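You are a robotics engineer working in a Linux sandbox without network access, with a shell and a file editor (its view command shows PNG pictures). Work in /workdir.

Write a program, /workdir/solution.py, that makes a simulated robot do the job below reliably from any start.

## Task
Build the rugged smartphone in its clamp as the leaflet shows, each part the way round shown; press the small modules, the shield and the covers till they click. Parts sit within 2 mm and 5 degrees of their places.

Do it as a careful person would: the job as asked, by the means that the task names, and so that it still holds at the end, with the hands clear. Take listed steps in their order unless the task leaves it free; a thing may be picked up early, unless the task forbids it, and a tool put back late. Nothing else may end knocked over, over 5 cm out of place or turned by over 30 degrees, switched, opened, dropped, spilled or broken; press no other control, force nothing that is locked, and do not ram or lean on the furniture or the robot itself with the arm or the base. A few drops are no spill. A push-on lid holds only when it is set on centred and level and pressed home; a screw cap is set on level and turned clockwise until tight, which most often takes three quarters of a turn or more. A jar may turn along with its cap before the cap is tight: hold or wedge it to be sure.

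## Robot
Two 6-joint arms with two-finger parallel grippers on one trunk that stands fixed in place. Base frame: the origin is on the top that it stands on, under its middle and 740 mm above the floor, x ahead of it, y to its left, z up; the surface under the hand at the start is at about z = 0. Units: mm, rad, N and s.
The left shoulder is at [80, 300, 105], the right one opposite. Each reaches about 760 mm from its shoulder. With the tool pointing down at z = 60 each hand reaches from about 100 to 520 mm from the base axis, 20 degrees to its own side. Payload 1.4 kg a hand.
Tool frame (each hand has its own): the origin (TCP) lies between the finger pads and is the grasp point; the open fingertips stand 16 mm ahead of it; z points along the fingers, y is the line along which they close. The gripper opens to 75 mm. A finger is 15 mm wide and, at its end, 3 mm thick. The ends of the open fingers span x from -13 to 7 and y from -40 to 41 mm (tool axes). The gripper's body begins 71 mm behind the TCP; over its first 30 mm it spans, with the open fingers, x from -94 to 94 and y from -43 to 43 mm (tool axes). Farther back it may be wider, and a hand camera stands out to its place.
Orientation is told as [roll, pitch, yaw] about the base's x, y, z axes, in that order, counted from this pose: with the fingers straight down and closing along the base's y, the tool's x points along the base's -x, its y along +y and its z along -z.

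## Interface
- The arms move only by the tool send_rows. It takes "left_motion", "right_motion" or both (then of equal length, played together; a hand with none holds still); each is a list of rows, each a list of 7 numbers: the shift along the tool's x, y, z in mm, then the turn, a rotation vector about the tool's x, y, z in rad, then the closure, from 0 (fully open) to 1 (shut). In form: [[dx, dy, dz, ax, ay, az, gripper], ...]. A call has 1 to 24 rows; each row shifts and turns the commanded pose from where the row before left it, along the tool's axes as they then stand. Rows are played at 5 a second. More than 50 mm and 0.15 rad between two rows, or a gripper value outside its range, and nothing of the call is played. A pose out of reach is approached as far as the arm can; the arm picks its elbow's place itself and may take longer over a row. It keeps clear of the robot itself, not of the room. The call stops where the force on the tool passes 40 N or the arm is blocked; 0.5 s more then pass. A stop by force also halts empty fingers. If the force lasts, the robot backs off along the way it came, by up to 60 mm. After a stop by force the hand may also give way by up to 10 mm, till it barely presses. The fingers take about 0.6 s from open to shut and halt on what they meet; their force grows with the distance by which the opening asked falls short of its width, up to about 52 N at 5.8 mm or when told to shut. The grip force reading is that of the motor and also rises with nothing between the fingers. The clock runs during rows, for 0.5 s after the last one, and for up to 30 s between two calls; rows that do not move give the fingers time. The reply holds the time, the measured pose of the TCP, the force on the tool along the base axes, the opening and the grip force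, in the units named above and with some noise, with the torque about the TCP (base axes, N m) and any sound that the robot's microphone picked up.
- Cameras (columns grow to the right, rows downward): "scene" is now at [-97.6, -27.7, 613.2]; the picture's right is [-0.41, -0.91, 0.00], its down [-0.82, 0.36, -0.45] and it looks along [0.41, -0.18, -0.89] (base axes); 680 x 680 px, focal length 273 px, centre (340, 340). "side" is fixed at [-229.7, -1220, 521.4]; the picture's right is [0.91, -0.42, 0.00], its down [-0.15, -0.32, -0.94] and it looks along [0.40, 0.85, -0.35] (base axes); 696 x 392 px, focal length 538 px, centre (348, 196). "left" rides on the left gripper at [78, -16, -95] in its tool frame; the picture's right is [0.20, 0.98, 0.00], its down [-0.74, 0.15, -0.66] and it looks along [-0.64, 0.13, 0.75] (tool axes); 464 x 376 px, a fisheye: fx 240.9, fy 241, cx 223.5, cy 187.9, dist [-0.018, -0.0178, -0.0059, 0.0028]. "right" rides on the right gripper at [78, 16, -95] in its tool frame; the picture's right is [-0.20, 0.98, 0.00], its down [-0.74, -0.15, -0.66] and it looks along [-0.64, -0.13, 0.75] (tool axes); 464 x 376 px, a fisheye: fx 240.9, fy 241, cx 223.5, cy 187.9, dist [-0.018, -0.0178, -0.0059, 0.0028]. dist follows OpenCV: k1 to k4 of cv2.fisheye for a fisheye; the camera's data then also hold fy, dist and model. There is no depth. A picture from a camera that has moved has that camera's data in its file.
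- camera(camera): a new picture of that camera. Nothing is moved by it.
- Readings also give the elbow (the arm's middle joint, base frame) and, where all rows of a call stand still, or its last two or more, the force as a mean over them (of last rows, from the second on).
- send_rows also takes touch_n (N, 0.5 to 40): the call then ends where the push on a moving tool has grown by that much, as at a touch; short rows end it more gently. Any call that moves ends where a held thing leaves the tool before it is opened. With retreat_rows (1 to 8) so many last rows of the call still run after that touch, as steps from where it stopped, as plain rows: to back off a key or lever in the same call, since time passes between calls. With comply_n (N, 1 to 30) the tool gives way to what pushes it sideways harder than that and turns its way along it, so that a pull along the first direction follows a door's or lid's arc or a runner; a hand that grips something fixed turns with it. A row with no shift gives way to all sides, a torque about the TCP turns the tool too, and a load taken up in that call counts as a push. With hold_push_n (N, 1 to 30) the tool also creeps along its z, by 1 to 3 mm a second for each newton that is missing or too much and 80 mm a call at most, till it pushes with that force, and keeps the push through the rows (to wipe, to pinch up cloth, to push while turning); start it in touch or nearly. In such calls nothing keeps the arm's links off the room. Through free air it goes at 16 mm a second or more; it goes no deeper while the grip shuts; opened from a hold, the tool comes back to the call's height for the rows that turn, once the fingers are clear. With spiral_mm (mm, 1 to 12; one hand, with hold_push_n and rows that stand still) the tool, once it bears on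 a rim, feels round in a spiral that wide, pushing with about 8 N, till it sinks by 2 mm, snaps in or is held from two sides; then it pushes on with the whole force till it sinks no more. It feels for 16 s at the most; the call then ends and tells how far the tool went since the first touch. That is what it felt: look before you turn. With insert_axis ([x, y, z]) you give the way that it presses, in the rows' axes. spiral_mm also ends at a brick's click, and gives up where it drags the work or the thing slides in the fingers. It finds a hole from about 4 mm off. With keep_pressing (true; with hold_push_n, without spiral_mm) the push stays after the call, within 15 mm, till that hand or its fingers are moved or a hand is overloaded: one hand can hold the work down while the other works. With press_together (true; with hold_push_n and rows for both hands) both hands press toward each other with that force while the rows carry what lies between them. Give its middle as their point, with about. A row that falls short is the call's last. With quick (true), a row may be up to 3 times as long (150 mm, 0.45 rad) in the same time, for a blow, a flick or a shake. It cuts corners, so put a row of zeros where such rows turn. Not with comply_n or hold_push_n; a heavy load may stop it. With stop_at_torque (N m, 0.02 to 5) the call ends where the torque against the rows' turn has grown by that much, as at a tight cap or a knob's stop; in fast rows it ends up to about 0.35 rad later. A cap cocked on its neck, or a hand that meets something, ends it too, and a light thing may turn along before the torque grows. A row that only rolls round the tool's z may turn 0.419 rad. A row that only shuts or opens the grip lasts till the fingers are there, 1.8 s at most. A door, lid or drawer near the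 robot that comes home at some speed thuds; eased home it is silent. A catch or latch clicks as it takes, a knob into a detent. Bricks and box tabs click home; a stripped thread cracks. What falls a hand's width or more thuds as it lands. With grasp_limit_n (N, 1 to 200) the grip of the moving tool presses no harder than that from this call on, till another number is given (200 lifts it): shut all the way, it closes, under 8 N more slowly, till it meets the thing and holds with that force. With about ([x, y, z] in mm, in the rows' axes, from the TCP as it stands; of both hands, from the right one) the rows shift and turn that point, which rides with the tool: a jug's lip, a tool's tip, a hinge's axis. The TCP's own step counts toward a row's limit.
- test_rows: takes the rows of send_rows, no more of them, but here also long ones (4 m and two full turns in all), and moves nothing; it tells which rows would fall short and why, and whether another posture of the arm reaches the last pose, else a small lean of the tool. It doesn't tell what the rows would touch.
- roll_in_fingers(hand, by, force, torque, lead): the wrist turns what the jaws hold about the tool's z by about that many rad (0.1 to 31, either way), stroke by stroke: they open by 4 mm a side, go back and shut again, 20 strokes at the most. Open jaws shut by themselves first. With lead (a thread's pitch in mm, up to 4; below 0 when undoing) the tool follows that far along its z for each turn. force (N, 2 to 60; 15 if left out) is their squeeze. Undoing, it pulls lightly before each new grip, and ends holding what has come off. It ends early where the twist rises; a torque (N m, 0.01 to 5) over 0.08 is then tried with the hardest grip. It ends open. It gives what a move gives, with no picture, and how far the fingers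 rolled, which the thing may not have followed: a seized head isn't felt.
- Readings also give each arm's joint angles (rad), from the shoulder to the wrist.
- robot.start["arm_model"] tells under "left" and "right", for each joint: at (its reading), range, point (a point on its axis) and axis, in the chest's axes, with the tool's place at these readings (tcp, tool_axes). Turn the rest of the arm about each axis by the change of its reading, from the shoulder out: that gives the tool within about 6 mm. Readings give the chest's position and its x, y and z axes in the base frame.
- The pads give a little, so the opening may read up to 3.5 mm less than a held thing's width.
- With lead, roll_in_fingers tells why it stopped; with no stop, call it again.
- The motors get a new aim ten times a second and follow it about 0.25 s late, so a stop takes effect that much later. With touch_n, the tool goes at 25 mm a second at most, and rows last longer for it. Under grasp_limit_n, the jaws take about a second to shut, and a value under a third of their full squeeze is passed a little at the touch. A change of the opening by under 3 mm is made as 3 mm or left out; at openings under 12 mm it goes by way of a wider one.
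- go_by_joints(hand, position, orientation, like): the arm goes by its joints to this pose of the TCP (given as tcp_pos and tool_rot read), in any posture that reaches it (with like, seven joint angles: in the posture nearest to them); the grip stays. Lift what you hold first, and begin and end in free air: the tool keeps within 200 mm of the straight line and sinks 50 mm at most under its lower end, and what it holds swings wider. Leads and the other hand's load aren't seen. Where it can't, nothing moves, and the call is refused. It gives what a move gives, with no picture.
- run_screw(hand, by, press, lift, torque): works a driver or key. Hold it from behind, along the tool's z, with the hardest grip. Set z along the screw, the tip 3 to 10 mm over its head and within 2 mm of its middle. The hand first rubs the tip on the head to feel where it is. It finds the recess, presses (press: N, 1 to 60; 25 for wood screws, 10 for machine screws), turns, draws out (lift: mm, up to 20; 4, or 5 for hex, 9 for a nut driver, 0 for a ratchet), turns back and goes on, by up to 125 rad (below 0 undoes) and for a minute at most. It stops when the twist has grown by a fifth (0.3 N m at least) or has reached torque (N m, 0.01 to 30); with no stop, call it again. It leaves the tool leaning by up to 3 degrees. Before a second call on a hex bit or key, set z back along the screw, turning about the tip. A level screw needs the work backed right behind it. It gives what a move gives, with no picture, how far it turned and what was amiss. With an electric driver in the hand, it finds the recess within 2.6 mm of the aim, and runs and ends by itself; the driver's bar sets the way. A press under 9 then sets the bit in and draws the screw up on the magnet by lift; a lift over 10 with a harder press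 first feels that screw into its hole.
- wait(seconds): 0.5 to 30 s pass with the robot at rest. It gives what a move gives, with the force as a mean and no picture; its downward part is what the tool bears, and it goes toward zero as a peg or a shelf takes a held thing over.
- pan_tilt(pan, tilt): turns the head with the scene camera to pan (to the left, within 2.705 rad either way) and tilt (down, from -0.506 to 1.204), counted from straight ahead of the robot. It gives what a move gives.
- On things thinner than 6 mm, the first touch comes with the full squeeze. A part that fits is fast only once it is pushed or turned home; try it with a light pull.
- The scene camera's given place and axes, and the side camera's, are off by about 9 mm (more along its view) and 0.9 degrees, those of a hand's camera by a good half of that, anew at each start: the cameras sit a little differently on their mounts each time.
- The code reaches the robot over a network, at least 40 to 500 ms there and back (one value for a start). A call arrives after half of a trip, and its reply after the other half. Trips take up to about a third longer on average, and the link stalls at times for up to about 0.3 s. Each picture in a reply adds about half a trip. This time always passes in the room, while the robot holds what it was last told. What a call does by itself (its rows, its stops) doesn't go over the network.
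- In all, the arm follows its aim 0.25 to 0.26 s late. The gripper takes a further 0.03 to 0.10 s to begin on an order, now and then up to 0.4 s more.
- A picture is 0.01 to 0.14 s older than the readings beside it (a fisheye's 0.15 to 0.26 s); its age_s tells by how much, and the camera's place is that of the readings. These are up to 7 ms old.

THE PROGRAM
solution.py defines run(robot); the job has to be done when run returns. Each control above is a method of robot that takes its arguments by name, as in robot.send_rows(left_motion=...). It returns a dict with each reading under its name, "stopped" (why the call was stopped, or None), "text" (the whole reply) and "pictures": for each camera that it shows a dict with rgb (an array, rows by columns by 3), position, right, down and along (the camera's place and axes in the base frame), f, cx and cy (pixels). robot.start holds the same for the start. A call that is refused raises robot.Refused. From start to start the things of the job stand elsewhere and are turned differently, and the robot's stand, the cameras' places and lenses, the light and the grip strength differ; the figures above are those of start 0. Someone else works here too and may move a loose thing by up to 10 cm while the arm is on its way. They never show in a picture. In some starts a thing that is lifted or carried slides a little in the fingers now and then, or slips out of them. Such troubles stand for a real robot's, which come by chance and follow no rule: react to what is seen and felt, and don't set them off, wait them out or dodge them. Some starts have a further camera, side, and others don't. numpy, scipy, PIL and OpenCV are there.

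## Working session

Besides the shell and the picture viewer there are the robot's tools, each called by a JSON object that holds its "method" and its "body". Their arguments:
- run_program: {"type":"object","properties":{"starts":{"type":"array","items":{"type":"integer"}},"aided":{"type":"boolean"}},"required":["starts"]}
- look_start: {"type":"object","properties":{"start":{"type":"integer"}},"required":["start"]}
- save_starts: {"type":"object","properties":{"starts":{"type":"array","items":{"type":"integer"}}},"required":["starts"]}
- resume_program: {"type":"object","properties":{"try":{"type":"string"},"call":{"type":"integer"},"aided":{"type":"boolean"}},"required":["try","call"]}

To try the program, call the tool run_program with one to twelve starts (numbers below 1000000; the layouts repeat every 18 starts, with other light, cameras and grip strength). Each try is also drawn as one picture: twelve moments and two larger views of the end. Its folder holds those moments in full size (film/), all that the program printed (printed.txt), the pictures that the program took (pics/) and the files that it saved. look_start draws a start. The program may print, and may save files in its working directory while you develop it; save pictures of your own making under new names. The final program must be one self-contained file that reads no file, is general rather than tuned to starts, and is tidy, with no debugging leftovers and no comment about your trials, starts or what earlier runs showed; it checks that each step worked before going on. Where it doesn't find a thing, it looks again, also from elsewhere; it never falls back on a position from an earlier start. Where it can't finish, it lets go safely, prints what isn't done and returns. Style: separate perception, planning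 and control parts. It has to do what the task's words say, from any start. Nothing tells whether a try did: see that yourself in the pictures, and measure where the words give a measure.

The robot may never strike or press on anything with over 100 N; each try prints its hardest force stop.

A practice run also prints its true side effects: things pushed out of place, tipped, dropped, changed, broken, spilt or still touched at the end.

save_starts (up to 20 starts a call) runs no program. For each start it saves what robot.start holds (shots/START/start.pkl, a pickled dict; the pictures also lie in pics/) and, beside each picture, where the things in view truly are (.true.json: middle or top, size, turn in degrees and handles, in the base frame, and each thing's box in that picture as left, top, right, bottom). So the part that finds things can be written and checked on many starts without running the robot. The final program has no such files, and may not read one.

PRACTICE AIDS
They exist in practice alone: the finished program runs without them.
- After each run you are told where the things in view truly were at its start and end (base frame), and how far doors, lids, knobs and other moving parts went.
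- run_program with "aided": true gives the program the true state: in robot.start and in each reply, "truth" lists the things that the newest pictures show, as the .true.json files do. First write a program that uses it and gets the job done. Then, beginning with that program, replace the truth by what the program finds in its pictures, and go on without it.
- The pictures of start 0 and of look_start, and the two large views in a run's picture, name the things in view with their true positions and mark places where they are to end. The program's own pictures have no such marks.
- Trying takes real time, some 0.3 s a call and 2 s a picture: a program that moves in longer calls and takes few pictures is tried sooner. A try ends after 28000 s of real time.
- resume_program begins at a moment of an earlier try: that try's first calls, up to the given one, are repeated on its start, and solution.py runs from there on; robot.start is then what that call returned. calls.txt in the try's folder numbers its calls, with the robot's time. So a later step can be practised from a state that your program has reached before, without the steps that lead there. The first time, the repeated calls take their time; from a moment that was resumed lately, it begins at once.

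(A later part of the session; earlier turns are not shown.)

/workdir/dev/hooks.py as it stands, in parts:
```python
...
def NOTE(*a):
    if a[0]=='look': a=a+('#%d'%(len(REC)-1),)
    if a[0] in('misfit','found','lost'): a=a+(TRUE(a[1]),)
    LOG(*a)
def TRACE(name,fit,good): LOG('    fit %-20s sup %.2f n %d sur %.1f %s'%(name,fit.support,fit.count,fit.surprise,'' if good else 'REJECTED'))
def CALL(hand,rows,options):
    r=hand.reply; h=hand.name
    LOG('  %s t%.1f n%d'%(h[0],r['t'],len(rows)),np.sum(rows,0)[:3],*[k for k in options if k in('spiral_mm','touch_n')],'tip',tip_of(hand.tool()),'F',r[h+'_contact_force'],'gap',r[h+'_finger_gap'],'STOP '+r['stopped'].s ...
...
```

```bash
cd /workdir && ls && wc -l src/* && cat dev/mk.sh && cat dev/hooks.py && grep -c "TRACE\|CALL(\|NOTE(" src/*
```

```text
__pycache__
dev
pics
runs
shots
solution.py
src
start0
   124 src/a_geometry.py
   174 src/b_shapes.py
   311 src/c_vision.py
   246 src/d_world.py
   143 src/e_find.py
   251 src/f_sight.py
   320 src/g_plan.py
   139 src/h_hand.py
   502 src/i_job.py
  2210 total
#!/bin/bash
cd /workdir; for f in src/[a-y]_*.py; do cat $f; echo; echo; done | cat - dev/hooks.py "$@" > solution.py; python -m py_compile solution.py


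import pickle, time, traceback
np.set_printoptions(precision=2,suppress=True,linewidth=200)
CAP=1800; LOGF=open('log.txt','w'); REC=[]; VIEWS=[]; JOB=[]
def _f(a):
    if isinstance(a,(float,np.floating)): return '%.2f'%a
    if isinstance(a,(list,tuple)): return '('+' '.join(_f(x) for x in a)+')'
    return re.sub(r'\s+',' ',str(a)).replace('[ ','[').replace(' ]',']')
def LOG(*a): print(*[x if isinstance(x,str) else _f(x) for x in a],file=LOGF,flush=True)
def TRUE(name):
    t=JOB[0].robot.truth.get(name) if JOB else None
    return '' if not t else 'TRUE %s yaw %s tilt %s z %s'%(t['centre'][:2],t['yaw'],t['tilt'],t.get('foot_top_z'))
def NOTE(*a):
    if a[0]=='look': a=a+('#%d'%(len(REC)-1),)
    if a[0] in('misfit','found','lost'): a=a+(TRUE(a[1]),)
    LOG(*a)
def TRACE(name,fit,good): LOG('    fit %-20s sup %.2f n %d sur %.1f %s'%(name,fit.support,fit.count,fit.surprise,'' if good else 'REJECTED'))
def CALL(hand,rows,options):
    r=hand.reply; h=hand.name
    LOG('  %s t%.1f n%d'%(h[0],r['t'],len(rows)),np.sum(rows,0)[:3],*[k for k in options if k in('spiral_mm','touch_n')],'tip',tip_of(hand.tool()),'F',r[h+'_contact_force'],'gap',r[h+'_finger_gap'],'STOP '+r['stopped'].split('): ')[-1][:60] if r['stopped'] else '','HEARD %s'%r['heard'] if r.get('heard') else '','REACH' if 'out of reach' in r['text'] else '')
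class Rec:
    Refused=None
    def __init__(s,robot): s.r=robot; s.start=robot.start; s.Refused=robot.Refused; s.truth={}; s.note(robot.start); REC.append(('start',{},robot.start))
    def note(s,r):
        for t in r.get('truth') or []: s.truth[t['name']]=t
    def __getattr__(s,n):
        def f(**k):
            if len(REC)>CAP: raise RuntimeError('call cap')
            r=getattr(s.r,n)(**k); s.note(r); REC.append((n,k,r))
            if n!='send_rows' and r.get('heard'): LOG('HEARD',n,r['heard'])
            return r
        return f
_init,_look,_run=Job.__init__,Sight.look,run
def init(s,r): JOB.append(s); _init(s,r)
def look(s,h,focus=None,anew=False):
    i=len(REC); r=_look(s,h,focus,anew); w=s.world
    VIEWS.append((i,h,str(focus),dict(w.gaps),{n:w.expect(s.picture,n) for n in w.things()+[h]},{n:w.where(n) for n in w.things()+[h]})); return r
Job.__init__,Sight.look=init,look
def run(robot):
    t=time.process_time()
    try: _run(Rec(robot))
    except Exception: LOG(traceback.format_exc()); print(traceback.format_exc()[-700:])
    finally:
        pickle.dump((REC,VIEWS),open('rec.pkl','wb')); print('calls',len(REC),'pics',len(VIEWS),'cpu %.0f'%(time.process_time()-t))
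src/a_geometry.py:0
src/b_shapes.py:0
src/c_vision.py:0
src/d_world.py:0
src/e_find.py:0
src/f_sight.py:10
src/g_plan.py:2
src/h_hand.py:3
src/i_job.py:15
```

```bash
cd /workdir && cat src/i_job.py
```

```text
# ======================================================================================
# Control: the job
# ======================================================================================

PRESS_FORCE = 31.0
CLEAR_HEIGHT = 38.0
TOUCH_RANGE = 4.5


class Setback(Exception):
    """A step didn't work; the job goes on from how things stand."""


class Unfinished(Exception):
    """The job can't go on."""


class Job:
    """One hand works at a time, while the other is parked."""

    def __init__(self, robot):
        self.robot, self.world, self.working = robot, World(robot.start), None
        self.sight, self.planner = Sight(robot, self.world), Planner(self.world)
        self.hands = {name: Hand(robot, self.world, name) for name in HANDS}
        self.clicked, self.snaps, self.hold, self.taken_from = set(), 0, None, None

    # ---- Getting about

    def take_up(self, hand, gap):
        """Get a hand ready to work: park the other one, and set the fingers where they touch nothing."""
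        if self.working not in (None, hand):
            self.park(self.working)
        self.working, gap = hand, min(gap, FULL_GAP)
        if abs(gap - hand.gap()) > 3:
            if tip_of(hand.tool())[2] < CLEAR_HEIGHT:
                self.rise(hand, CLEAR_HEIGHT + 6 - tip_of(hand.tool())[2])
            hand.set_gap(gap)

    def route(self, hand, tool):
        room = Room(self.world, hand.name)
        return room.route(hand.tool(), room.eased(tool, 0.02), hand.gap())

    def travel(self, hand, tool):
        for _ in range(3):
            route = self.route(hand, tool)
            arrived = hand.follow(route + route[-1:])
            self.check_grip(hand)
            if arrived:
                return
            hand.shift(12 * self.outward(hand, hand.tool()) + 10 * UP)
        raise Setback("the way is blocked")

    def outward(self, hand, tool):
        return unit((tip_of(tool) - self.world.chains[hand.name].points[0]) * (1, 1, 0))

    def park(self, hand):
        self.travel(hand, parked(hand.name))
        self.working = None

    def rise(self, hand, height):
        room = Room(self.world, hand.name)
        hand.follow([room.eased(shifted(hand.tool(), UP * height), 0.02)], step=20.0)

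    # ---- Looking

    def find_clamp(self):
        """Find the phone with the head's camera, turning the head if need be."""
        for pan, tilt in ((None, None), (0.0, 1.05), (0.5, 1.05), (-0.5, 1.05), (0.0, 0.8)):
            if pan is not None:
                self.robot.pan_tilt(pan=pan, tilt=tilt)
            picture = self.sight.take("scene")
            likeness, place = find_phone(picture, picture.pose)
            NOTE("phone", likeness, place[:2, 3])
            if likeness > 0.45:
                self.world.set("phone", place, on_table(15, 0.04))
                self.world.leaflet = find_leaflet([(picture, picture.pose)], place)
                return picture
        raise Unfinished("the phone in its clamp was not found")

    def get_bearings(self):
        """Find the phone and the leaflet, and learn the errors of the arms and cameras from views of the phone."""
        world, sight = self.world, self.sight
        lenses = {name: Picture(self.robot.start["pictures"][name], name) for name in HANDS}
        for name, hand in self.hands.items():
            sight.measure(lenses[name], name, 0.4)
            hand.relax()
            self.park(hand)
        overview, views = self.find_clamp(), []
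        for name, hand in self.hands.items():
            self.take_up(hand, hand.gap())
            for tool in self.planner.views_of("phone", name):
                self.travel(hand, tool)
                if "phone" in sight.look(name):
                    views.append((sight.picture, inverse(world.expect(sight.picture, "phone")[0])))
        if len(views) < 2:
            raise Unfinished("the phone could not be made out from near by")
        sight.measure(overview, "phone", 0.3)
        views.append((overview, inverse(world.expect(overview, "phone")[0])))
        phone = world.where("phone")
        world.leaflet = find_leaflet([(picture, phone @ camera) for picture, camera in views], phone)
        sight.scenery = scenery(world.leaflet, world.chains)
        self.planner.prepare_views(lenses, sight.scenery)

    def search(self, names, centre, spread, limit):
        """Look over the table, first around a point, till the parts are found; tells whether they are."""
        views = self.planner.search_views(centre, spread, self.working and self.working.name)
        for name, tool in itertools.islice(views, limit):
            try:
                self.take_up(self.hands[name], 0)
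                self.travel(self.hands[name], tool)
            except Setback:
                continue
            self.sight.look(name)
            if set(names) <= set(self.world.things()):
                return True
        return False

    def look_around(self, part):
        """Look from several sides where a part was last, which may lie on other things; tells whether it is found."""
        world, hand, sightings = self.world, self.working, 0
        room = Room(world, hand.name)
        for tool in map(room.eased, self.planner.views_of(part.name, hand.name)):
            if room.around_arm(tool) > 0:
                self.take_up(hand, 0)
                self.travel(hand, tool)
                sightings += part.name in self.sight.look(hand.name, part.name)
                if sightings and not world.holder[part.name]:
                    return True
        place = world.where(part.name)
        NOTE("misfit", part.name, "looked around", sightings, to_twist(place))
        if sightings < 2:
            world.hand_over(part.name, None)
            world.lost.add(part.name)
        elif place[2, 3] < 2 and place[2, 2] > np.cos(0.08):
            self.sight.lay(part.name)
        return sightings >= 2

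    def find_again(self, part):
        world, known = self.world, part.name in self.world.values
        centre = world.where(part.name if known else "phone")[:3, 3]
        if known:
            world.set(part.name, flat_pose(*centre[:2]), on_table(50, 1))
            world.lost.add(part.name)
        if not (known and self.working and self.look_around(part) or self.search([part.name], centre, 70 if known else 400, 30)):
            raise Unfinished(f"the {part.name} was not found")

    # ---- Handling a part

    def held_by(self, hand):
        return next((PARTS[name] for name in self.world.things() if self.world.holder[name] == hand.name), None)

    def check_grip(self, hand):
        part = self.held_by(hand)
        if part and hand.gap() < self.hold.width - 4.5:
            self.world.hand_over(part.name, None)
            self.world.lost.add(part.name)
            self.rise(hand, 15)
            raise Setback(f"the {part.name} slipped out of the fingers")

    def watch(self, hand, part, shift=0.0, turn=0.0):
        """Measure what is around a part in the hand, and the part itself if it may have slid and swung by so much."""
        self.check_grip(hand)
        self.world.loosen(part.name, self.world.play(part.name, shift, turn))
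        return part.name in self.sight.look(hand.name, part.name, anew=shift > 0)

    def keep_in_sight(self, hand, part, anew=False):
        if part.name not in self.sight.look(hand.name, part.name, anew):
            self.world.lost.add(part.name)
            raise Setback(f"the {part.name} is not where it was")

    def opening_for(self, move):
        """How wide the fingers come to a part; around a small one, wide enough to feel the table beside it."""
        beside = move.part.module and not self.world.holder[move.part.name]
        return min(max(move.hold.width + 12, beside * (move.part.span(move.hold) + 9)), FULL_GAP)

    def next_move(self, part):
        """The planner's next move; close to the robot's own body, the robot is asked whether it can make it."""
        while True:
            move = self.planner.next_move(part)
            if not move:
                raise Unfinished(f"no way was found to handle the {part.name}")
            hand, tool = self.hands[move.hold.hand], levelled(self.world.where(move.part.name)) @ move.hold.tool
            self.take_up(hand, self.opening_for(move))
            if min(np.hypot(*(tip_of(tool) - base)[:2]) for base in (0, self.world.chains[hand.name].points[0])) > 235:
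                return move
            room, inward = Room(self.world, hand.name), shifted(tool, -5 * self.outward(hand, tool))
            route = self.route(hand, shifted(tool, 35 * UP))
            route = route[::-len(route) // 12][::-1] + [room.eased(shifted(inward, lift * UP), 0.02) for lift in (35, -8)]
            if not hand.meets_robot(route):
                return move
            NOTE("barred", move.hold.side, move.hold.tilt)
            self.world.barred.append((hand.name, tool))

    def approach(self, move):
        """Bring the open fingers over a part; tells whether it still lies as the move needs it."""
        world, name, hold, hand = self.world, move.part.name, move.hold, self.hands[move.hold.hand]
        before = world.where(name)
        self.travel(hand, shifted(levelled(before) @ hold.tool, 35 * UP))
        self.keep_in_sight(hand, move.part, anew=True)
        shift, turn = apart(before, world.where(name))
        room, tool = Room(world, hand.name, name), levelled(world.where(name)) @ hold.tool
        least = hold.width + (2 if world.holder[name] else PICK_PLAY)
        if turn > 0.2 or shift > 12 or (shift > 1.5 and room.cost(tool, least) == np.inf):
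            return False
        gaps = np.arange(self.opening_for(move), least, -3)
        gap = next((gap for gap in gaps if room.around_fingers(tool, gap) > 1), least)
        if gap < hand.gap() - 2:
            hand.set_gap(gap)
        return True

    def feel_table(self, hand):
        """Learn how high the open fingertips truly are by touching the table with them; gives how wrong the belief was."""
        start = hand.command
        hand.shift(-UP * (tip_of(hand.tool())[2] + 7))
        if hand.push() < 1.5:
            hand.shift(-4 * UP)
        corners = TIP + prism(rectangle(2 * TIP_HALF_WIDTH, hand.gap()), 0, 0)
        heights, sunk = moved(hand.tool(), corners)[:, 2], -0.1 * max(hand.push(), 0)
        NOTE("touch", heights.min() - sunk)
        if abs(heights.min() - sunk) < TOUCH_RANGE:
            self.world.touch(hand.name, corners[heights < heights.min() + 0.3].mean(0), sunk, 0.35)
        hand.play([start])
        return heights.min() - sunk

    def grip(self, hand, part, hold):
        """Shut the fingers on a part; tells whether they hold it as meant."""
        world = self.world
        hand.set_gap(0, grasp_limit_n=part.squeeze)
        if abs(hand.gap() - hold.width + PAD_GIVE) > 2.2:
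            return False
        world.hand_over(part.name, hand.name)
        world.values[part.name] = hold.centred(world.values[part.name])
        world.forget(part.name, (world.play(part.name, 1, 1) == 0) * np.repeat((0.3, 0.012), 3))
        world.loosen(part.name, world.play(part.name, 1, 0) * (0.6, 0.6, 0, 0, 0, 0))
        self.watch(hand, part, 0.15, 0.01)
        tip = tip_of(inverse(world.values[part.name])) - tip_of(hold.tool)
        NOTE("grip", part.name, tip, hand.gap() - hold.width)
        return np.hypot(*tip[:2]) < 2.5 and -1.1 < tip[2] < min(part.size[2] - hold.height - 1.8, 2.0)

    def over(self, part, lift):
        """The tool's pose for the present hold on a part where it lies, raised by so much."""
        return shifted(levelled(self.world.where(part.name)) @ self.hold.tool, UP * lift)

    def lower(self, hand, part):
        """Lower the open fingers around a part; tells whether they got there without landing on something."""
        on_phone = self.world.holder[part.name]
        hover = part.size[2] - self.hold.height + (7 if on_phone else 4)
        hand.follow([self.over(part, hover)], step=20.0)
        self.keep_in_sight(hand, part)
        hand.settle(self.over(part, hover), 1.0, 2.0)
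        hand.settle(self.over(part, 0), 1.2, 1.5, tries=4)
        if hand.touches():
            hand.relax()
            if (tip_of(hand.tool()) - tip_of(self.over(part, 0)))[2] > 2.2:
                return False
        self.keep_in_sight(hand, part)
        if on_phone or hand.gap() < part.span(self.hold) + 5:
            return True
        error = self.feel_table(hand)
        if abs(error) > 1.5:
            self.keep_in_sight(hand, part)
        return abs(error) < TOUCH_RANGE

    def pick(self, move):
        world, part, hand = self.world, move.part, self.hands[move.hold.hand]
        surface, opening, self.hold = world.holder[part.name], hand.gap(), move.hold
        if not surface:
            self.taken_from = levelled(world.where(part.name))
        for _ in range(3 if self.lower(hand, part) else 0):
            hand.settle(self.over(part, 0), min(1.0, (opening - move.hold.width) / 3), 0.5)
            if self.grip(hand, part, move.hold):
                self.rise(hand, 20)
                self.watch(hand, part, 0.2, 0.015)
                return
            world.hand_over(part.name, surface)
            hand.set_gap(opening)
            world.loosen(part.name, on_table(0.7, 0.03))
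            self.keep_in_sight(hand, part)
        self.rise(hand, 25)
        world.loosen(part.name, on_table(3, 0.2))
        raise Setback(f"no good grip on the {part.name}")

    def release(self, hand, part, surface):
        """Open as far as there is room, and lift the fingers off."""
        world = self.world
        world.hand_over(part.name, surface)
        width = hand.gap() + PAD_GIVE
        room = Room(world, hand.name, part.name).around_fingers(hand.tool(), width)
        hand.set_gap(width + np.clip(room, 3, 8))
        self.rise(hand, 20)
        world.loosen(part.name, [0.7, 0.7, 0.7, 0.03, 0.03, 0.03])

    def lay_down(self, hand, part, spot):
        world = self.world

        def at(lift):
            return shifted(spot, UP * lift) @ inverse(world.values[part.name])

        self.travel(hand, at(25))
        self.watch(hand, part)
        hand.settle(at(6), 2.0, 2.0)
        hand.nudge(at(0))
        hand.touch_down()
        self.check_grip(hand)
        world.touch(part.name, np.zeros(3), -0.1 * max(hand.push(), 0), 0.7)
        hand.relax()
        self.release(hand, part, None)
        self.sight.lay(part.name)
        self.sight.look(hand.name, part.name)

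    def in_phone(self, part):
        return inverse(self.world.where("phone")) @ self.world.where(part.name)

    def aim(self, move):
        """Where a part is to go, in the base frame; a door goes by how the covers beside it sit."""
        errors = [to_twist(part.error(self.in_phone(part))) for part in map(PARTS.get, move.part.between)]
        shift, _, _, _, _, turn = np.mean(errors or [STILL], axis=0)
        return self.world.where("phone") @ shifted(move.place, (shift, 0, 0)) @ flat_pose(0, 0, turn)

    def lies_in_place(self, part):
        """Whether a part lies in its place as the pictures tell; one that has not clicked yet stands a little higher."""
        aside, above, lean = part.misfit(self.in_phone(part))
        NOTE("misfit", part.name, aside, above, lean / DEG)
        return aside < part.leeway[0] and above > -1.7 and above + 0.5 * lean * part.radius < part.leeway[1]

    def listen(self, part):
        """Tells whether a part has clicked home: what snaps while it is worked on is taken to be that part."""
        if self.world.heard["snap"] > self.snaps:
            self.clicked.add(part.name)
        self.snaps = self.world.heard["snap"]
        return part.name in self.clicked

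    def popped(self):
        """How many of the parts that count as clicked have been heard to come loose again."""
        return len(self.clicked) - self.snaps + self.world.heard["pop"]

    def insert(self, move):
        """Set the part in the hand into its place and press it there; tells whether it went in."""
        world, part, hand = self.world, move.part, self.hands[move.hold.hand]

        def at(lift):
            return shifted(self.aim(move), UP * lift) @ inverse(world.values[part.name])

        self.travel(hand, at(part.depth + 18))
        self.watch(hand, part)
        for attempt in range(part.tries):
            room = Room(world, hand.name, part.name)
            NOTE("room", room.around_fingers(at(0), move.hold.width), room.around_arm(at(0), 0.01))
            if room.around_fingers(at(0), move.hold.width) < -1.5 or room.around_arm(at(0), 0.01) < -5:
                return False
            hand.settle(at(part.depth + 9), 1.0, 2.0)
            self.watch(hand, part)
            hand.settle(at(part.depth + 3), 0.8, 1.2)
            self.watch(hand, part)
            hand.settle(at(part.depth + 2.5), 0.55, 1.0, max(part.radius, 20))
            self.check_grip(hand)
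            NOTE("pre", to_twist(part.error(self.in_phone(part))) * (1, 1, 1, 57, 57, 57))
            if part.base or part.cover:  # Feeling round would drag a part beneath along, and turn a cover askew.
                hand.touch_down()
                hand.ease_off()
            else:
                hand.feel_in()
            if self.listen(part):
                return True
            self.watch(hand, part, 0.3, 0.04)
            NOTE("post", to_twist(part.error(self.in_phone(part))) * (1, 1, 1, 57, 57, 57), part.jut(self.in_phone(part)))
            askew = part.cover and part.jut(self.in_phone(part)) > 0.25 + 0.1 * attempt
            if self.lies_in_place(part) and not askew:
                if not part.clicks:
                    return True
                hand.bear_down(PRESS_FORCE)
                self.planner.setbacks[part.name, "held press"] += 1
                if self.listen(part) or self.planner.setbacks[part.name, "held press"] % 2 == 0:
                    return True
            self.rise(hand, part.depth + 8)
            self.watch(hand, part, 0.3, 0.02)
        return False

    def deliver(self, move):
        """Take the part in the hand where the move says, or else back to the table."""
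        part, hand = move.part, self.hands[move.hold.hand]
        if move.spot is not None:
            self.planner.setbacks[part.name, "detour"] += 1
            self.lay_down(hand, part, move.spot)
        elif self.insert(move):
            self.release(hand, part, "phone")
            if self.listen(part) and not self.popped():
                self.world.set(part.name, move.place, [0.4, 0.4, 0.3, 0.01, 0.01, 0.02], "phone")
            self.sight.look(hand.name, part.name)
            NOTE("final", to_twist(part.error(self.in_phone(part))) * (1, 1, 1, 57, 57, 57))
        else:
            raise Setback(f"the {part.name} did not go in")

    def press(self, part):
        """Press on a part that lies in its place with the shut fingertips."""
        world, hold = self.world, self.planner.pressing(part, self.working and self.working.name)
        if not hold:
            raise Unfinished(f"there is no room to press the {part.name}")
        NOTE("press", hold.side, hold.tilt)
        hand = self.hands[hold.hand]
        self.planner.setbacks[part.name, "press", hold.side] += 1
        self.planner.setbacks[part.name, "press"] += 1
        self.take_up(hand, 0)
        self.hold = hold
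        if np.any(np.greater(apart(hand.tool(), self.over(part, 15)), (25, 0.3))):
            self.travel(hand, self.over(part, 15))
        hand.settle(self.over(part, 8), 1.5, 2.0)
        self.sight.look(hand.name, part.name)
        hand.settle(self.over(part, 2.5), 0.8, 1.5)
        hand.bear_down(PRESS_FORCE)
        self.listen(part)
        self.rise(hand, 18)
        world.loosen(part.name, [0.5, 0.5, 0.7, 0.03, 0.03, 0.02])
        self.sight.look(hand.name, part.name)

    def unload(self):
        """Lay a part that a hand still holds on a free spot of the table."""
        part = self.working and self.held_by(self.working)
        if part:
            spot = self.planner.spot_for(part, self.hold)
            self.lay_down(self.working, part, self.taken_from if spot is None else spot)

    # ---- The steps of the leaflet

    def advance(self, part):
        """Do the next thing that a part needs; tells whether it needs nothing more."""
        world, setbacks = self.world, self.planner.setbacks
        self.unload()
        if part.name not in world.things():
            self.find_again(part)
        if world.holder[part.name] == "phone":
            in_place = self.lies_in_place(part)
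            if part.name in self.clicked or in_place and not part.clicks:
                return True
            if in_place and setbacks[part.name, "press"] < 2:
                self.press(part)
                return False
            setbacks[part.name, "press"] = 0
        move = self.next_move(part)
        NOTE("MOVE", move.part.name, move.hold.side, move.hold.tilt, "spot" if move.place is None else "place")
        try:
            if self.approach(move):
                self.pick(move)
                self.deliver(move)
        except Setback:
            setbacks[move.part.name, move.hold.side] += 1
            raise
        return False

    def seat(self, part):
        """Work on a part till it is in its place; and on the part beneath it, should that get pushed out of its own."""
        NOTE("PART", part.name)
        self.world.seated.discard(part.name)
        for _ in range(20):
            if part.base and part.name not in self.clicked and not self.lies_in_place(PARTS[part.base]):
                self.seat(PARTS[part.base])
            try:
                if self.advance(part):
                    self.world.seated.add(part.name)
                    return
            except Setback as setback:
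                print(f"Setback: {setback}.")
                NOTE("SETBACK", setback)
        raise Unfinished(f"the {part.name} would not go into its place")

    def secure(self, last):
        """Press home again what has popped out, which may be any of the parts around the last one."""
        for part in sorted(map(PARTS.get, self.clicked), key=lambda part: apart(part.places[0], last.places[0])[0] - part.radius):
            if self.popped() > 0 and self.planner.pressing(part, None):
                NOTE("secure", part.name)
                self.press(part)
                if self.popped() > 0 and not self.lies_in_place(part):
                    self.clicked.discard(part.name)
                    self.seat(part)
        if self.popped() > 0:
            print(f"Perhaps not done: a part near the {last.name} came loose and was not heard to click again.")
            self.world.heard["pop"] -= self.popped()

    def build(self):
        self.get_bearings()
        self.search(PARTS, self.world.where("phone")[:3, 3], 300, 24)
        for part in PARTS.values():
            self.seat(part)
            self.secure(part)

    def finish(self):
        """Lay down what is still held, and take the hands away."""
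        for step in (self.unload, lambda: self.working and self.park(self.working)):
            try:
                step()
            except (Setback, self.robot.Refused) as reason:
                print(f"Could not tidy up: {reason}.")


def run(robot):
    job = Job(robot)
    try:
        job.build()
        print("The phone is built.")
    except (Unfinished, Setback, robot.Refused) as reason:
        print(f"Stopped: {reason}. Not done:", ", ".join(name for name in PARTS if name not in job.world.seated))
    job.finish()
```

```bash
cd /workdir && cat src/a_geometry.py src/b_shapes.py
```

```text
import collections
import functools
import itertools
import re

import cv2
import numpy as np
from scipy import ndimage
from scipy.spatial import ConvexHull

# ======================================================================================
# Geometry. Poses are 4 x 4 matrices, twists are [shift in mm, rotation vector in rad].
# ======================================================================================

DEG = np.pi / 180
UP = np.array([0.0, 0.0, 1.0])
DOWN = np.diag([-1.0, 1.0, -1.0])


def rotation(vector):
    return cv2.Rodrigues(np.asarray(vector, float))[0]


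def rotation_vector(matrix):
    skew = 0.5 * np.array([matrix[2, 1] - matrix[1, 2], matrix[0, 2] - matrix[2, 0], matrix[1, 0] - matrix[0, 1]])
    sine, cosine = np.linalg.norm(skew), 0.5 * (np.trace(matrix) - 1)
    if cosine < -0.9:
        return cv2.Rodrigues(np.ascontiguousarray(matrix))[0].ravel()
    return skew * (np.arctan2(sine, cosine) / sine if sine > 1e-12 else 1.0)


def pose(position=(0, 0, 0), axes=np.eye(3)):
    result = np.eye(4)
    result[:3, :3], result[:3, 3] = axes, position
    return result


def flat_pose(x, y, yaw=0.0, z=0.0):
    return pose((x, y, z), rotation((0, 0, yaw)))


def from_twist(twist):
    return pose(twist[:3], rotation(twist[3:]))


def to_twist(matrix):
    return np.concatenate([matrix[:3, 3], rotation_vector(matrix[:3, :3])])


def inverse(matrix):
    return pose(-matrix[:3, :3].T @ matrix[:3, 3], matrix[:3, :3].T)


def moved(matrix, points):
    return np.asarray(points) @ matrix[:3, :3].T + matrix[:3, 3]


def shifted(matrix, shift):
    return pose(matrix[:3, 3] + shift, matrix[:3, :3])


def screw(axis, point, angle):
    """The motion that turns everything about an axis through a point."""
    turn = rotation(axis * angle)
    return pose(point - turn @ point, turn)


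def adjoint(matrix):
    """Takes a twist given in the frame of a pose to the frame that the pose is given in."""
    turn, (x, y, z) = matrix[:3, :3], matrix[:3, 3]
    return np.block([[turn, np.array([[0, -z, y], [z, 0, -x], [-y, x, 0]]) @ turn], [np.zeros((3, 3)), turn]])


def yaw_of(matrix):
    return np.arctan2(matrix[1, 0], matrix[0, 0])


def levelled(matrix):
    return flat_pose(matrix[0, 3], matrix[1, 3], yaw_of(matrix), matrix[2, 3])


def apart(first, second):
    """The distance and the angle between two poses."""
    twist = to_twist(inverse(first) @ second)
    return np.linalg.norm(twist[:3]), np.linalg.norm(twist[3:])


def wrapped(angle, period=2 * np.pi):
    return (angle + period / 2) % period - period / 2


def orthonormal(matrix):
    u, _, v = np.linalg.svd(matrix)
    return u @ v


def unit(vectors):
    return vectors / np.maximum(np.linalg.norm(vectors, axis=-1, keepdims=True), 1e-12)


def rectangle(width, depth, x=0.0, y=0.0, radius=0.0):
    """Outline of a rectangle, with rounded corners if a radius is given."""
    points = []
    for quarter, (sx, sy) in enumerate(((1, 1), (-1, 1), (-1, -1), (1, -1))):
        for angle in (quarter + np.linspace(0, 1, 4 if radius else 1)) * np.pi / 2:
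            points.append((x + sx * (width / 2 - radius) + radius * np.cos(angle),
                           y + sy * (depth / 2 - radius) + radius * np.sin(angle)))
    return np.array(points)


def square(width):
    return rectangle(width, width)


def circle(diameter, x=0.0, y=0.0, corners=12):
    angles = (np.arange(corners) + 0.5) * 2 * np.pi / corners
    radius = diameter / (1 + np.cos(np.pi / corners))
    return np.stack([x + radius * np.cos(angles), y + radius * np.sin(angles)], 1)


def prism(outline, bottom, top):
    return np.array([(x, y, z) for z in (bottom, top) for x, y in outline], float)


# ======================================================================================
# What the things look like. Each thing's frame has its origin in the middle of its foot;
# x runs along the phone toward its speaker end and y away from the robot, as in the leaflet.
# ======================================================================================

TABLE = np.array([112.0, 148.0, 178.0])
FLOOR = 18.0
LEAFLET_WIDTH, LEAFLET_HEIGHT, LEAFLET_LEAN = 420.0, 297.0, 26.8 * DEG


def solid(outline, top, colour, bottom=0.0, trust=1.0):
    return prism(outline, bottom, top), colour, trust


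def label(outline, height, colour, trust=1.0):
    return solid(outline, height, colour, height - 0.1, trust)


def marked(outline, top, colour, *marks, bottom=0.0):
    """A solid with marks, each an outline and a colour, printed one over the other on its top."""
    return [solid(outline, top, colour, bottom)] + [
        label(mark, top + 0.01 * (layer + 1), paint) for layer, (mark, paint) in enumerate(marks)]


def lens(diameter, x, y):
    return (circle(diameter, x, y), (170, 170, 172)), (circle(diameter - 3.0, x, y), (42, 45, 62))


def stripes(count, pitch, outline, colour):
    return [(outline + np.multiply(pitch, index - (count - 1) / 2), colour) for index in range(count)]


def ring(outer, inner, top, colour, bottom=0.0, trust=1.0):
    return [solid([outer[i - 1], outer[i], inner[i], inner[i - 1]], top, colour, bottom, trust) for i in range(len(outer))]


def cover_outline(width, depth, radius, side):
    """A cover for one end of the phone: the two corners on that side are round."""
    rounded, sharp = rectangle(width, depth, radius=radius), rectangle(width, depth)
    return np.vstack([rounded[rounded[:, 0] * side > 0], sharp[sharp[:, 0] * side < 0]])


SOLIDS = {
    "large black camera": [
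        solid(square(15.8), 7.5, (52, 52, 52), 1.1),
        *marked(circle(13.8), 9.1, (50, 50, 50), (circle(7.8), (52, 54, 72)), bottom=5)],
    "small teal camera": [
        solid(square(9.9), 7.6, (30, 125, 120), 1.0),
        *marked(circle(7.8), 8.9, (45, 45, 48), (circle(6.0), (52, 54, 72)), bottom=5)],
    "white earpiece": marked(rectangle(12.0, 9.0), 7.2, (205, 205, 200), (rectangle(7.8, 3.8), (45, 45, 45)), bottom=0.7),
    "gold camera": [
        solid(square(13.0), 7.6, (180, 145, 70), 1.4),
        *marked(circle(10.8), 9.0, (45, 45, 48), (circle(8.1), (52, 54, 72)), bottom=5)],
    "green main board": [
        solid([(12.0, 22.1), (3.0, 31.2), (-12.1, 31.1), (-12.1, -31.5), (12.0, -31.4)], 1.5, (45, 105, 65), 0.1),
        *marked(rectangle(16.7, 30.9, 0, -7.3), 7.1, (170, 172, 175), (rectangle(13.7, 27.7, 0, -7.0), (45, 105, 65)),
                (rectangle(12.3, 13.3, 0, -1.2), (52, 52, 52)), (rectangle(10.6, 8.2, 0, -15.0), (52, 52, 52)), bottom=1.3),
        solid(rectangle(10.1, 12.3, -4.0, 20.0), 2.8, (52, 52, 52), 2),
        solid(rectangle(16.0, 2.9, 0, -27.5), 3.2, (205, 205, 200), 2)],
    "copper shield": [solid(rectangle(20.2, 34.5), 5.8, (160, 95, 55), -0.3)],
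    "red headphone jack": marked(rectangle(14.9, 7.9), 7.1, (185, 55, 42), *stripes(3, (4.0, 0), rectangle(1.8, 6.0), (175, 130, 60)), bottom=0.8),
    "blue charging module": [
        solid(rectangle(13.1, 22.3), 1.3, (35, 52, 105)),
        solid(rectangle(12.5, 14.6), 6.5, (45, 95, 185))],
    "loudspeaker": marked(rectangle(35.7, 23.7), 8.3, (72, 72, 74), (rectangle(20.4, 15.5), (185, 185, 188)),
                          (rectangle(16.0, 11.0), (48, 48, 48)), bottom=0.9),
    "silver buzzer": marked(rectangle(19.4, 9.5), 6.6, (170, 172, 178), (rectangle(10.0, 7.1), (135, 75, 165)), bottom=0.6),
    "yellow card reader": marked(square(16.0), 6.9, (205, 178, 55), (square(12.1), (165, 168, 175)), bottom=1.0),
    "silver battery": marked(rectangle(54.2, 64.7), 8.8, (185, 185, 187), (rectangle(54.4, 7.4, 0, 28.3), (45, 95, 185)), bottom=0.0),
    "black camera cover": [
        solid(cover_outline(56.1, 78.5, 7.4, -1), 8.2, (48, 48, 50), 1.4),
        *marked(rectangle(21.8, 55.7, -14.2, 6.5, 5.1), 14.2, (72, 73, 78),
                *lens(15.5, -14.1, 23.2), *lens(12.5, -14.1, 3.6), *lens(9.4, -14.1, -12.5))],
    "grey speaker cover": [
        solid(cover_outline(49.6, 78.3, 7.6, 1), 8.2, (92, 95, 103), 0.9),
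        *marked(rectangle(24.2, 54.7, -1.0, 3.1, 4.3), 13.6, (80, 83, 90),
                *stripes(5, (0, 3.4), rectangle(15.9, 1.4, -1.0, 17.7), (45, 46, 48)))],
    "orange battery door": [
        solid(rectangle(58.0, 78.3), 8.3, (205, 100, 42), 0.9),
        solid(rectangle(17.8, 44.2, 0, 0, 4.0), 13.1, (58, 58, 58))],
}


class Part:
    """place is the middle of its foot in the phone's frame. turns counts the ways round that look the same.

    Each grip is (axis that the fingers close along, x, y, width, height of the fingertips over the foot).
    depth is how far the part sinks between what surrounds its place; squeeze is the grip's force.
    base is the part that it sits on, and between are the parts that it goes between.
    leeway is how far aside and how far too high it may look while it lies in its place, before it has clicked.
    tries is how often it is offered to its place with one grip: long parts swing in the fingers when they miss."""

    def __init__(self, name, place, turns, grips, kind="module", depth=2.0, squeeze=35, base=None, between=()):
        self.name, self.turns, self.grips, self.depth, self.squeeze = name, turns, grips, depth, squeeze
        self.clicks, self.module, self.cover, self.lid = kind != "loose", kind == "module", kind == "cover", kind in ("cover", "door")
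        self.hollow, self.base, self.between = self.lid or kind == "shield", base, between
        self.leeway = {"module": (1.5, 2.2), "shield": (2.7, 2.6), "loose": (1.4, 1.3)}.get(kind, (2.2, 4.0))
        self.tries = {"cover": 6, "door": 2}.get(kind, 3)
        self.places = [pose(place) @ flat_pose(0, 0, turn * 2 * np.pi / turns) for turn in range(turns)]
        self.corners = np.concatenate([points for points, _, _ in SOLIDS[name]])
        self.size = np.r_[np.ptp(self.corners[:, :2], axis=0), self.corners[:, 2].max()]
        self.radius = np.hypot(*self.size[:2]) / 2

    def span(self, hold):
        """The part's whole width between the fingers."""
        return self.size["xy".index(hold.side[1])]

    def error(self, in_phone):
        """A pose in the phone's frame, as seen from the part's place."""
        return min((inverse(place) @ in_phone for place in self.places), key=lambda each: abs(yaw_of(each)))

    def misfit(self, in_phone):
        """How far the part is from its place: its corners sideways, its middle upward, and its lean."""
        error, foot = self.error(in_phone), prism(rectangle(*self.size[:2]), 0, 0)
        return np.abs(moved(error, foot) - foot)[:, :2].max(), error[2, 3], np.arccos(min(error[2, 2], 1.0))

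    def jut(self, in_phone):
        """How far a corner of a cover juts out into the room that the door needs."""
        error = self.error(in_phone)
        return self.size[1] / 2 * abs(yaw_of(error)) - np.sign(in_phone[0, 3]) * error[0, 3]


def across(width, depth, height=3.2):
    return [("x", 0, 0, width, height), ("y", 0, 0, depth, height)]


# In the order of the leaflet's steps.
PARTS = {part.name: part for part in (
    Part("large black camera", (-68, 23, FLOOR), 4, across(16, 16)),
    Part("small teal camera", (-68, -12.5, FLOOR), 4, across(10, 10)),
    Part("white earpiece", (-68, -27.5, FLOOR), 2, across(12, 9)),
    Part("gold camera", (-68, 3.5, FLOOR), 4, across(13, 13)),
    Part("green main board", (-43, 0, FLOOR), 1, [("x", 0, -4, 17, 3.8), ("y", 0, -7, 31, 4.2)], "loose"),
    Part("copper shield", (-43, -7, FLOOR + 3), 2, across(21, 35, 2.2), "shield", depth=4.2, squeeze=50, base="green main board"),
    Part("red headphone jack", (69, -27, FLOOR), 2, across(15, 8)),
    Part("blue charging module", (70, -7, FLOOR), 2, across(12, 15)),
    Part("loudspeaker", (56, 20, FLOOR), 2, across(36, 24, 3.7)),
    Part("silver buzzer", (47, -26, FLOOR), 2, across(20, 10)),
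    Part("yellow card reader", (46, -5, FLOOR), 4, across(16, 16)),
    Part("silver battery", (3, 0, FLOOR), 1, across(54, 64, 4.5), "loose", squeeze=22),
    Part("black camera cover", (-54.15, 0, 21), 1, [("x", -14, 0, 22, 9.8), ("y", -14, 6.5, 56, 9.8)], "cover", squeeze=50),
    Part("grey speaker cover", (57.25, 0, 21), 1, [("x", -1, 0, 24, 9.8), ("y", 0, 3, 55, 9.8)], "cover", squeeze=50),
    Part("orange battery door", (3, 0, 21), 2, [("x", 0, 0, 18, 9.6), ("y", 0, 0, 44, 9.6)], "door", depth=7.5, squeeze=50,
         between=("black camera cover", "grey speaker cover")))}


def phone_solids():
    """The empty phone in its clamp; the frame's origin is on the table under the phone's middle."""
    inner = rectangle(158.5, 72.1, radius=5)
    solids = [solid(rectangle(245.4, 86.9), 6.7, (150, 150, 152), trust=0.15),
              *[solid(rectangle(14, 53.8, side * 89.2), 17.9, (42, 88, 158), 6.7) for side in (1, -1)],
              solid(rectangle(5, 16, 107), 22, (150, 150, 152), 6.7, trust=0),
              solid(rectangle(8, 12, 118), 23, (40, 40, 40), 11, trust=0),
              solid(inner, FLOOR, (100, 102, 107), 14, trust=0),
              *ring(rectangle(164.5, 78.1, radius=8), inner, 22, (45, 46, 48), 14, trust=0.4),
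              label(rectangle(17.8, 41.9, -43, -3, 1.5), FLOOR + 0.1, (152, 92, 50)),
              label(rectangle(49.7, 59.9, 3.05, 0, 1.5), FLOOR + 0.1, (57, 59, 65))]
    for part in PARTS.values():
        x, y, _ = part.places[0][:3, 3]
        if part.module:
            solids += [label(rectangle(6.6, 3.8, x, y), FLOOR + 0.14, (45, 45, 45)),
                       label(rectangle(3.8, 1.7, x, y), FLOOR + 0.24, (190, 165, 90))]
    return solids


# Three cross sections of a finger in the tool's frame, from its tip back; y counts from the pad outward.
FINGER = np.array([[(6.5, -0.1, 13.5), (-3.5, -0.3, 12.7), (6.7, 2.6, 13.8), (-3.5, 2.4, 12.7)],
                   [(9.9, 0.3, -2.2), (-14.5, -0.1, 2.1), (7.5, 6.3, -9.8), (-9.8, 5.9, 2.0)],
                   [(18.8, 3.3, -61.3), (-52.7, 2.4, -41.5), (6.4, 25.9, -57.3), (-41.7, 27.0, -45.5)]])


def finger_solids(gap):
    return [((FINGER[i:i + 2].reshape(-1, 3) + (0, gap / 2, 0)) * (1, side, 1), (52, 54, 56), 1.0)
            for side in (1, -1) for i in (0, 1)]
```

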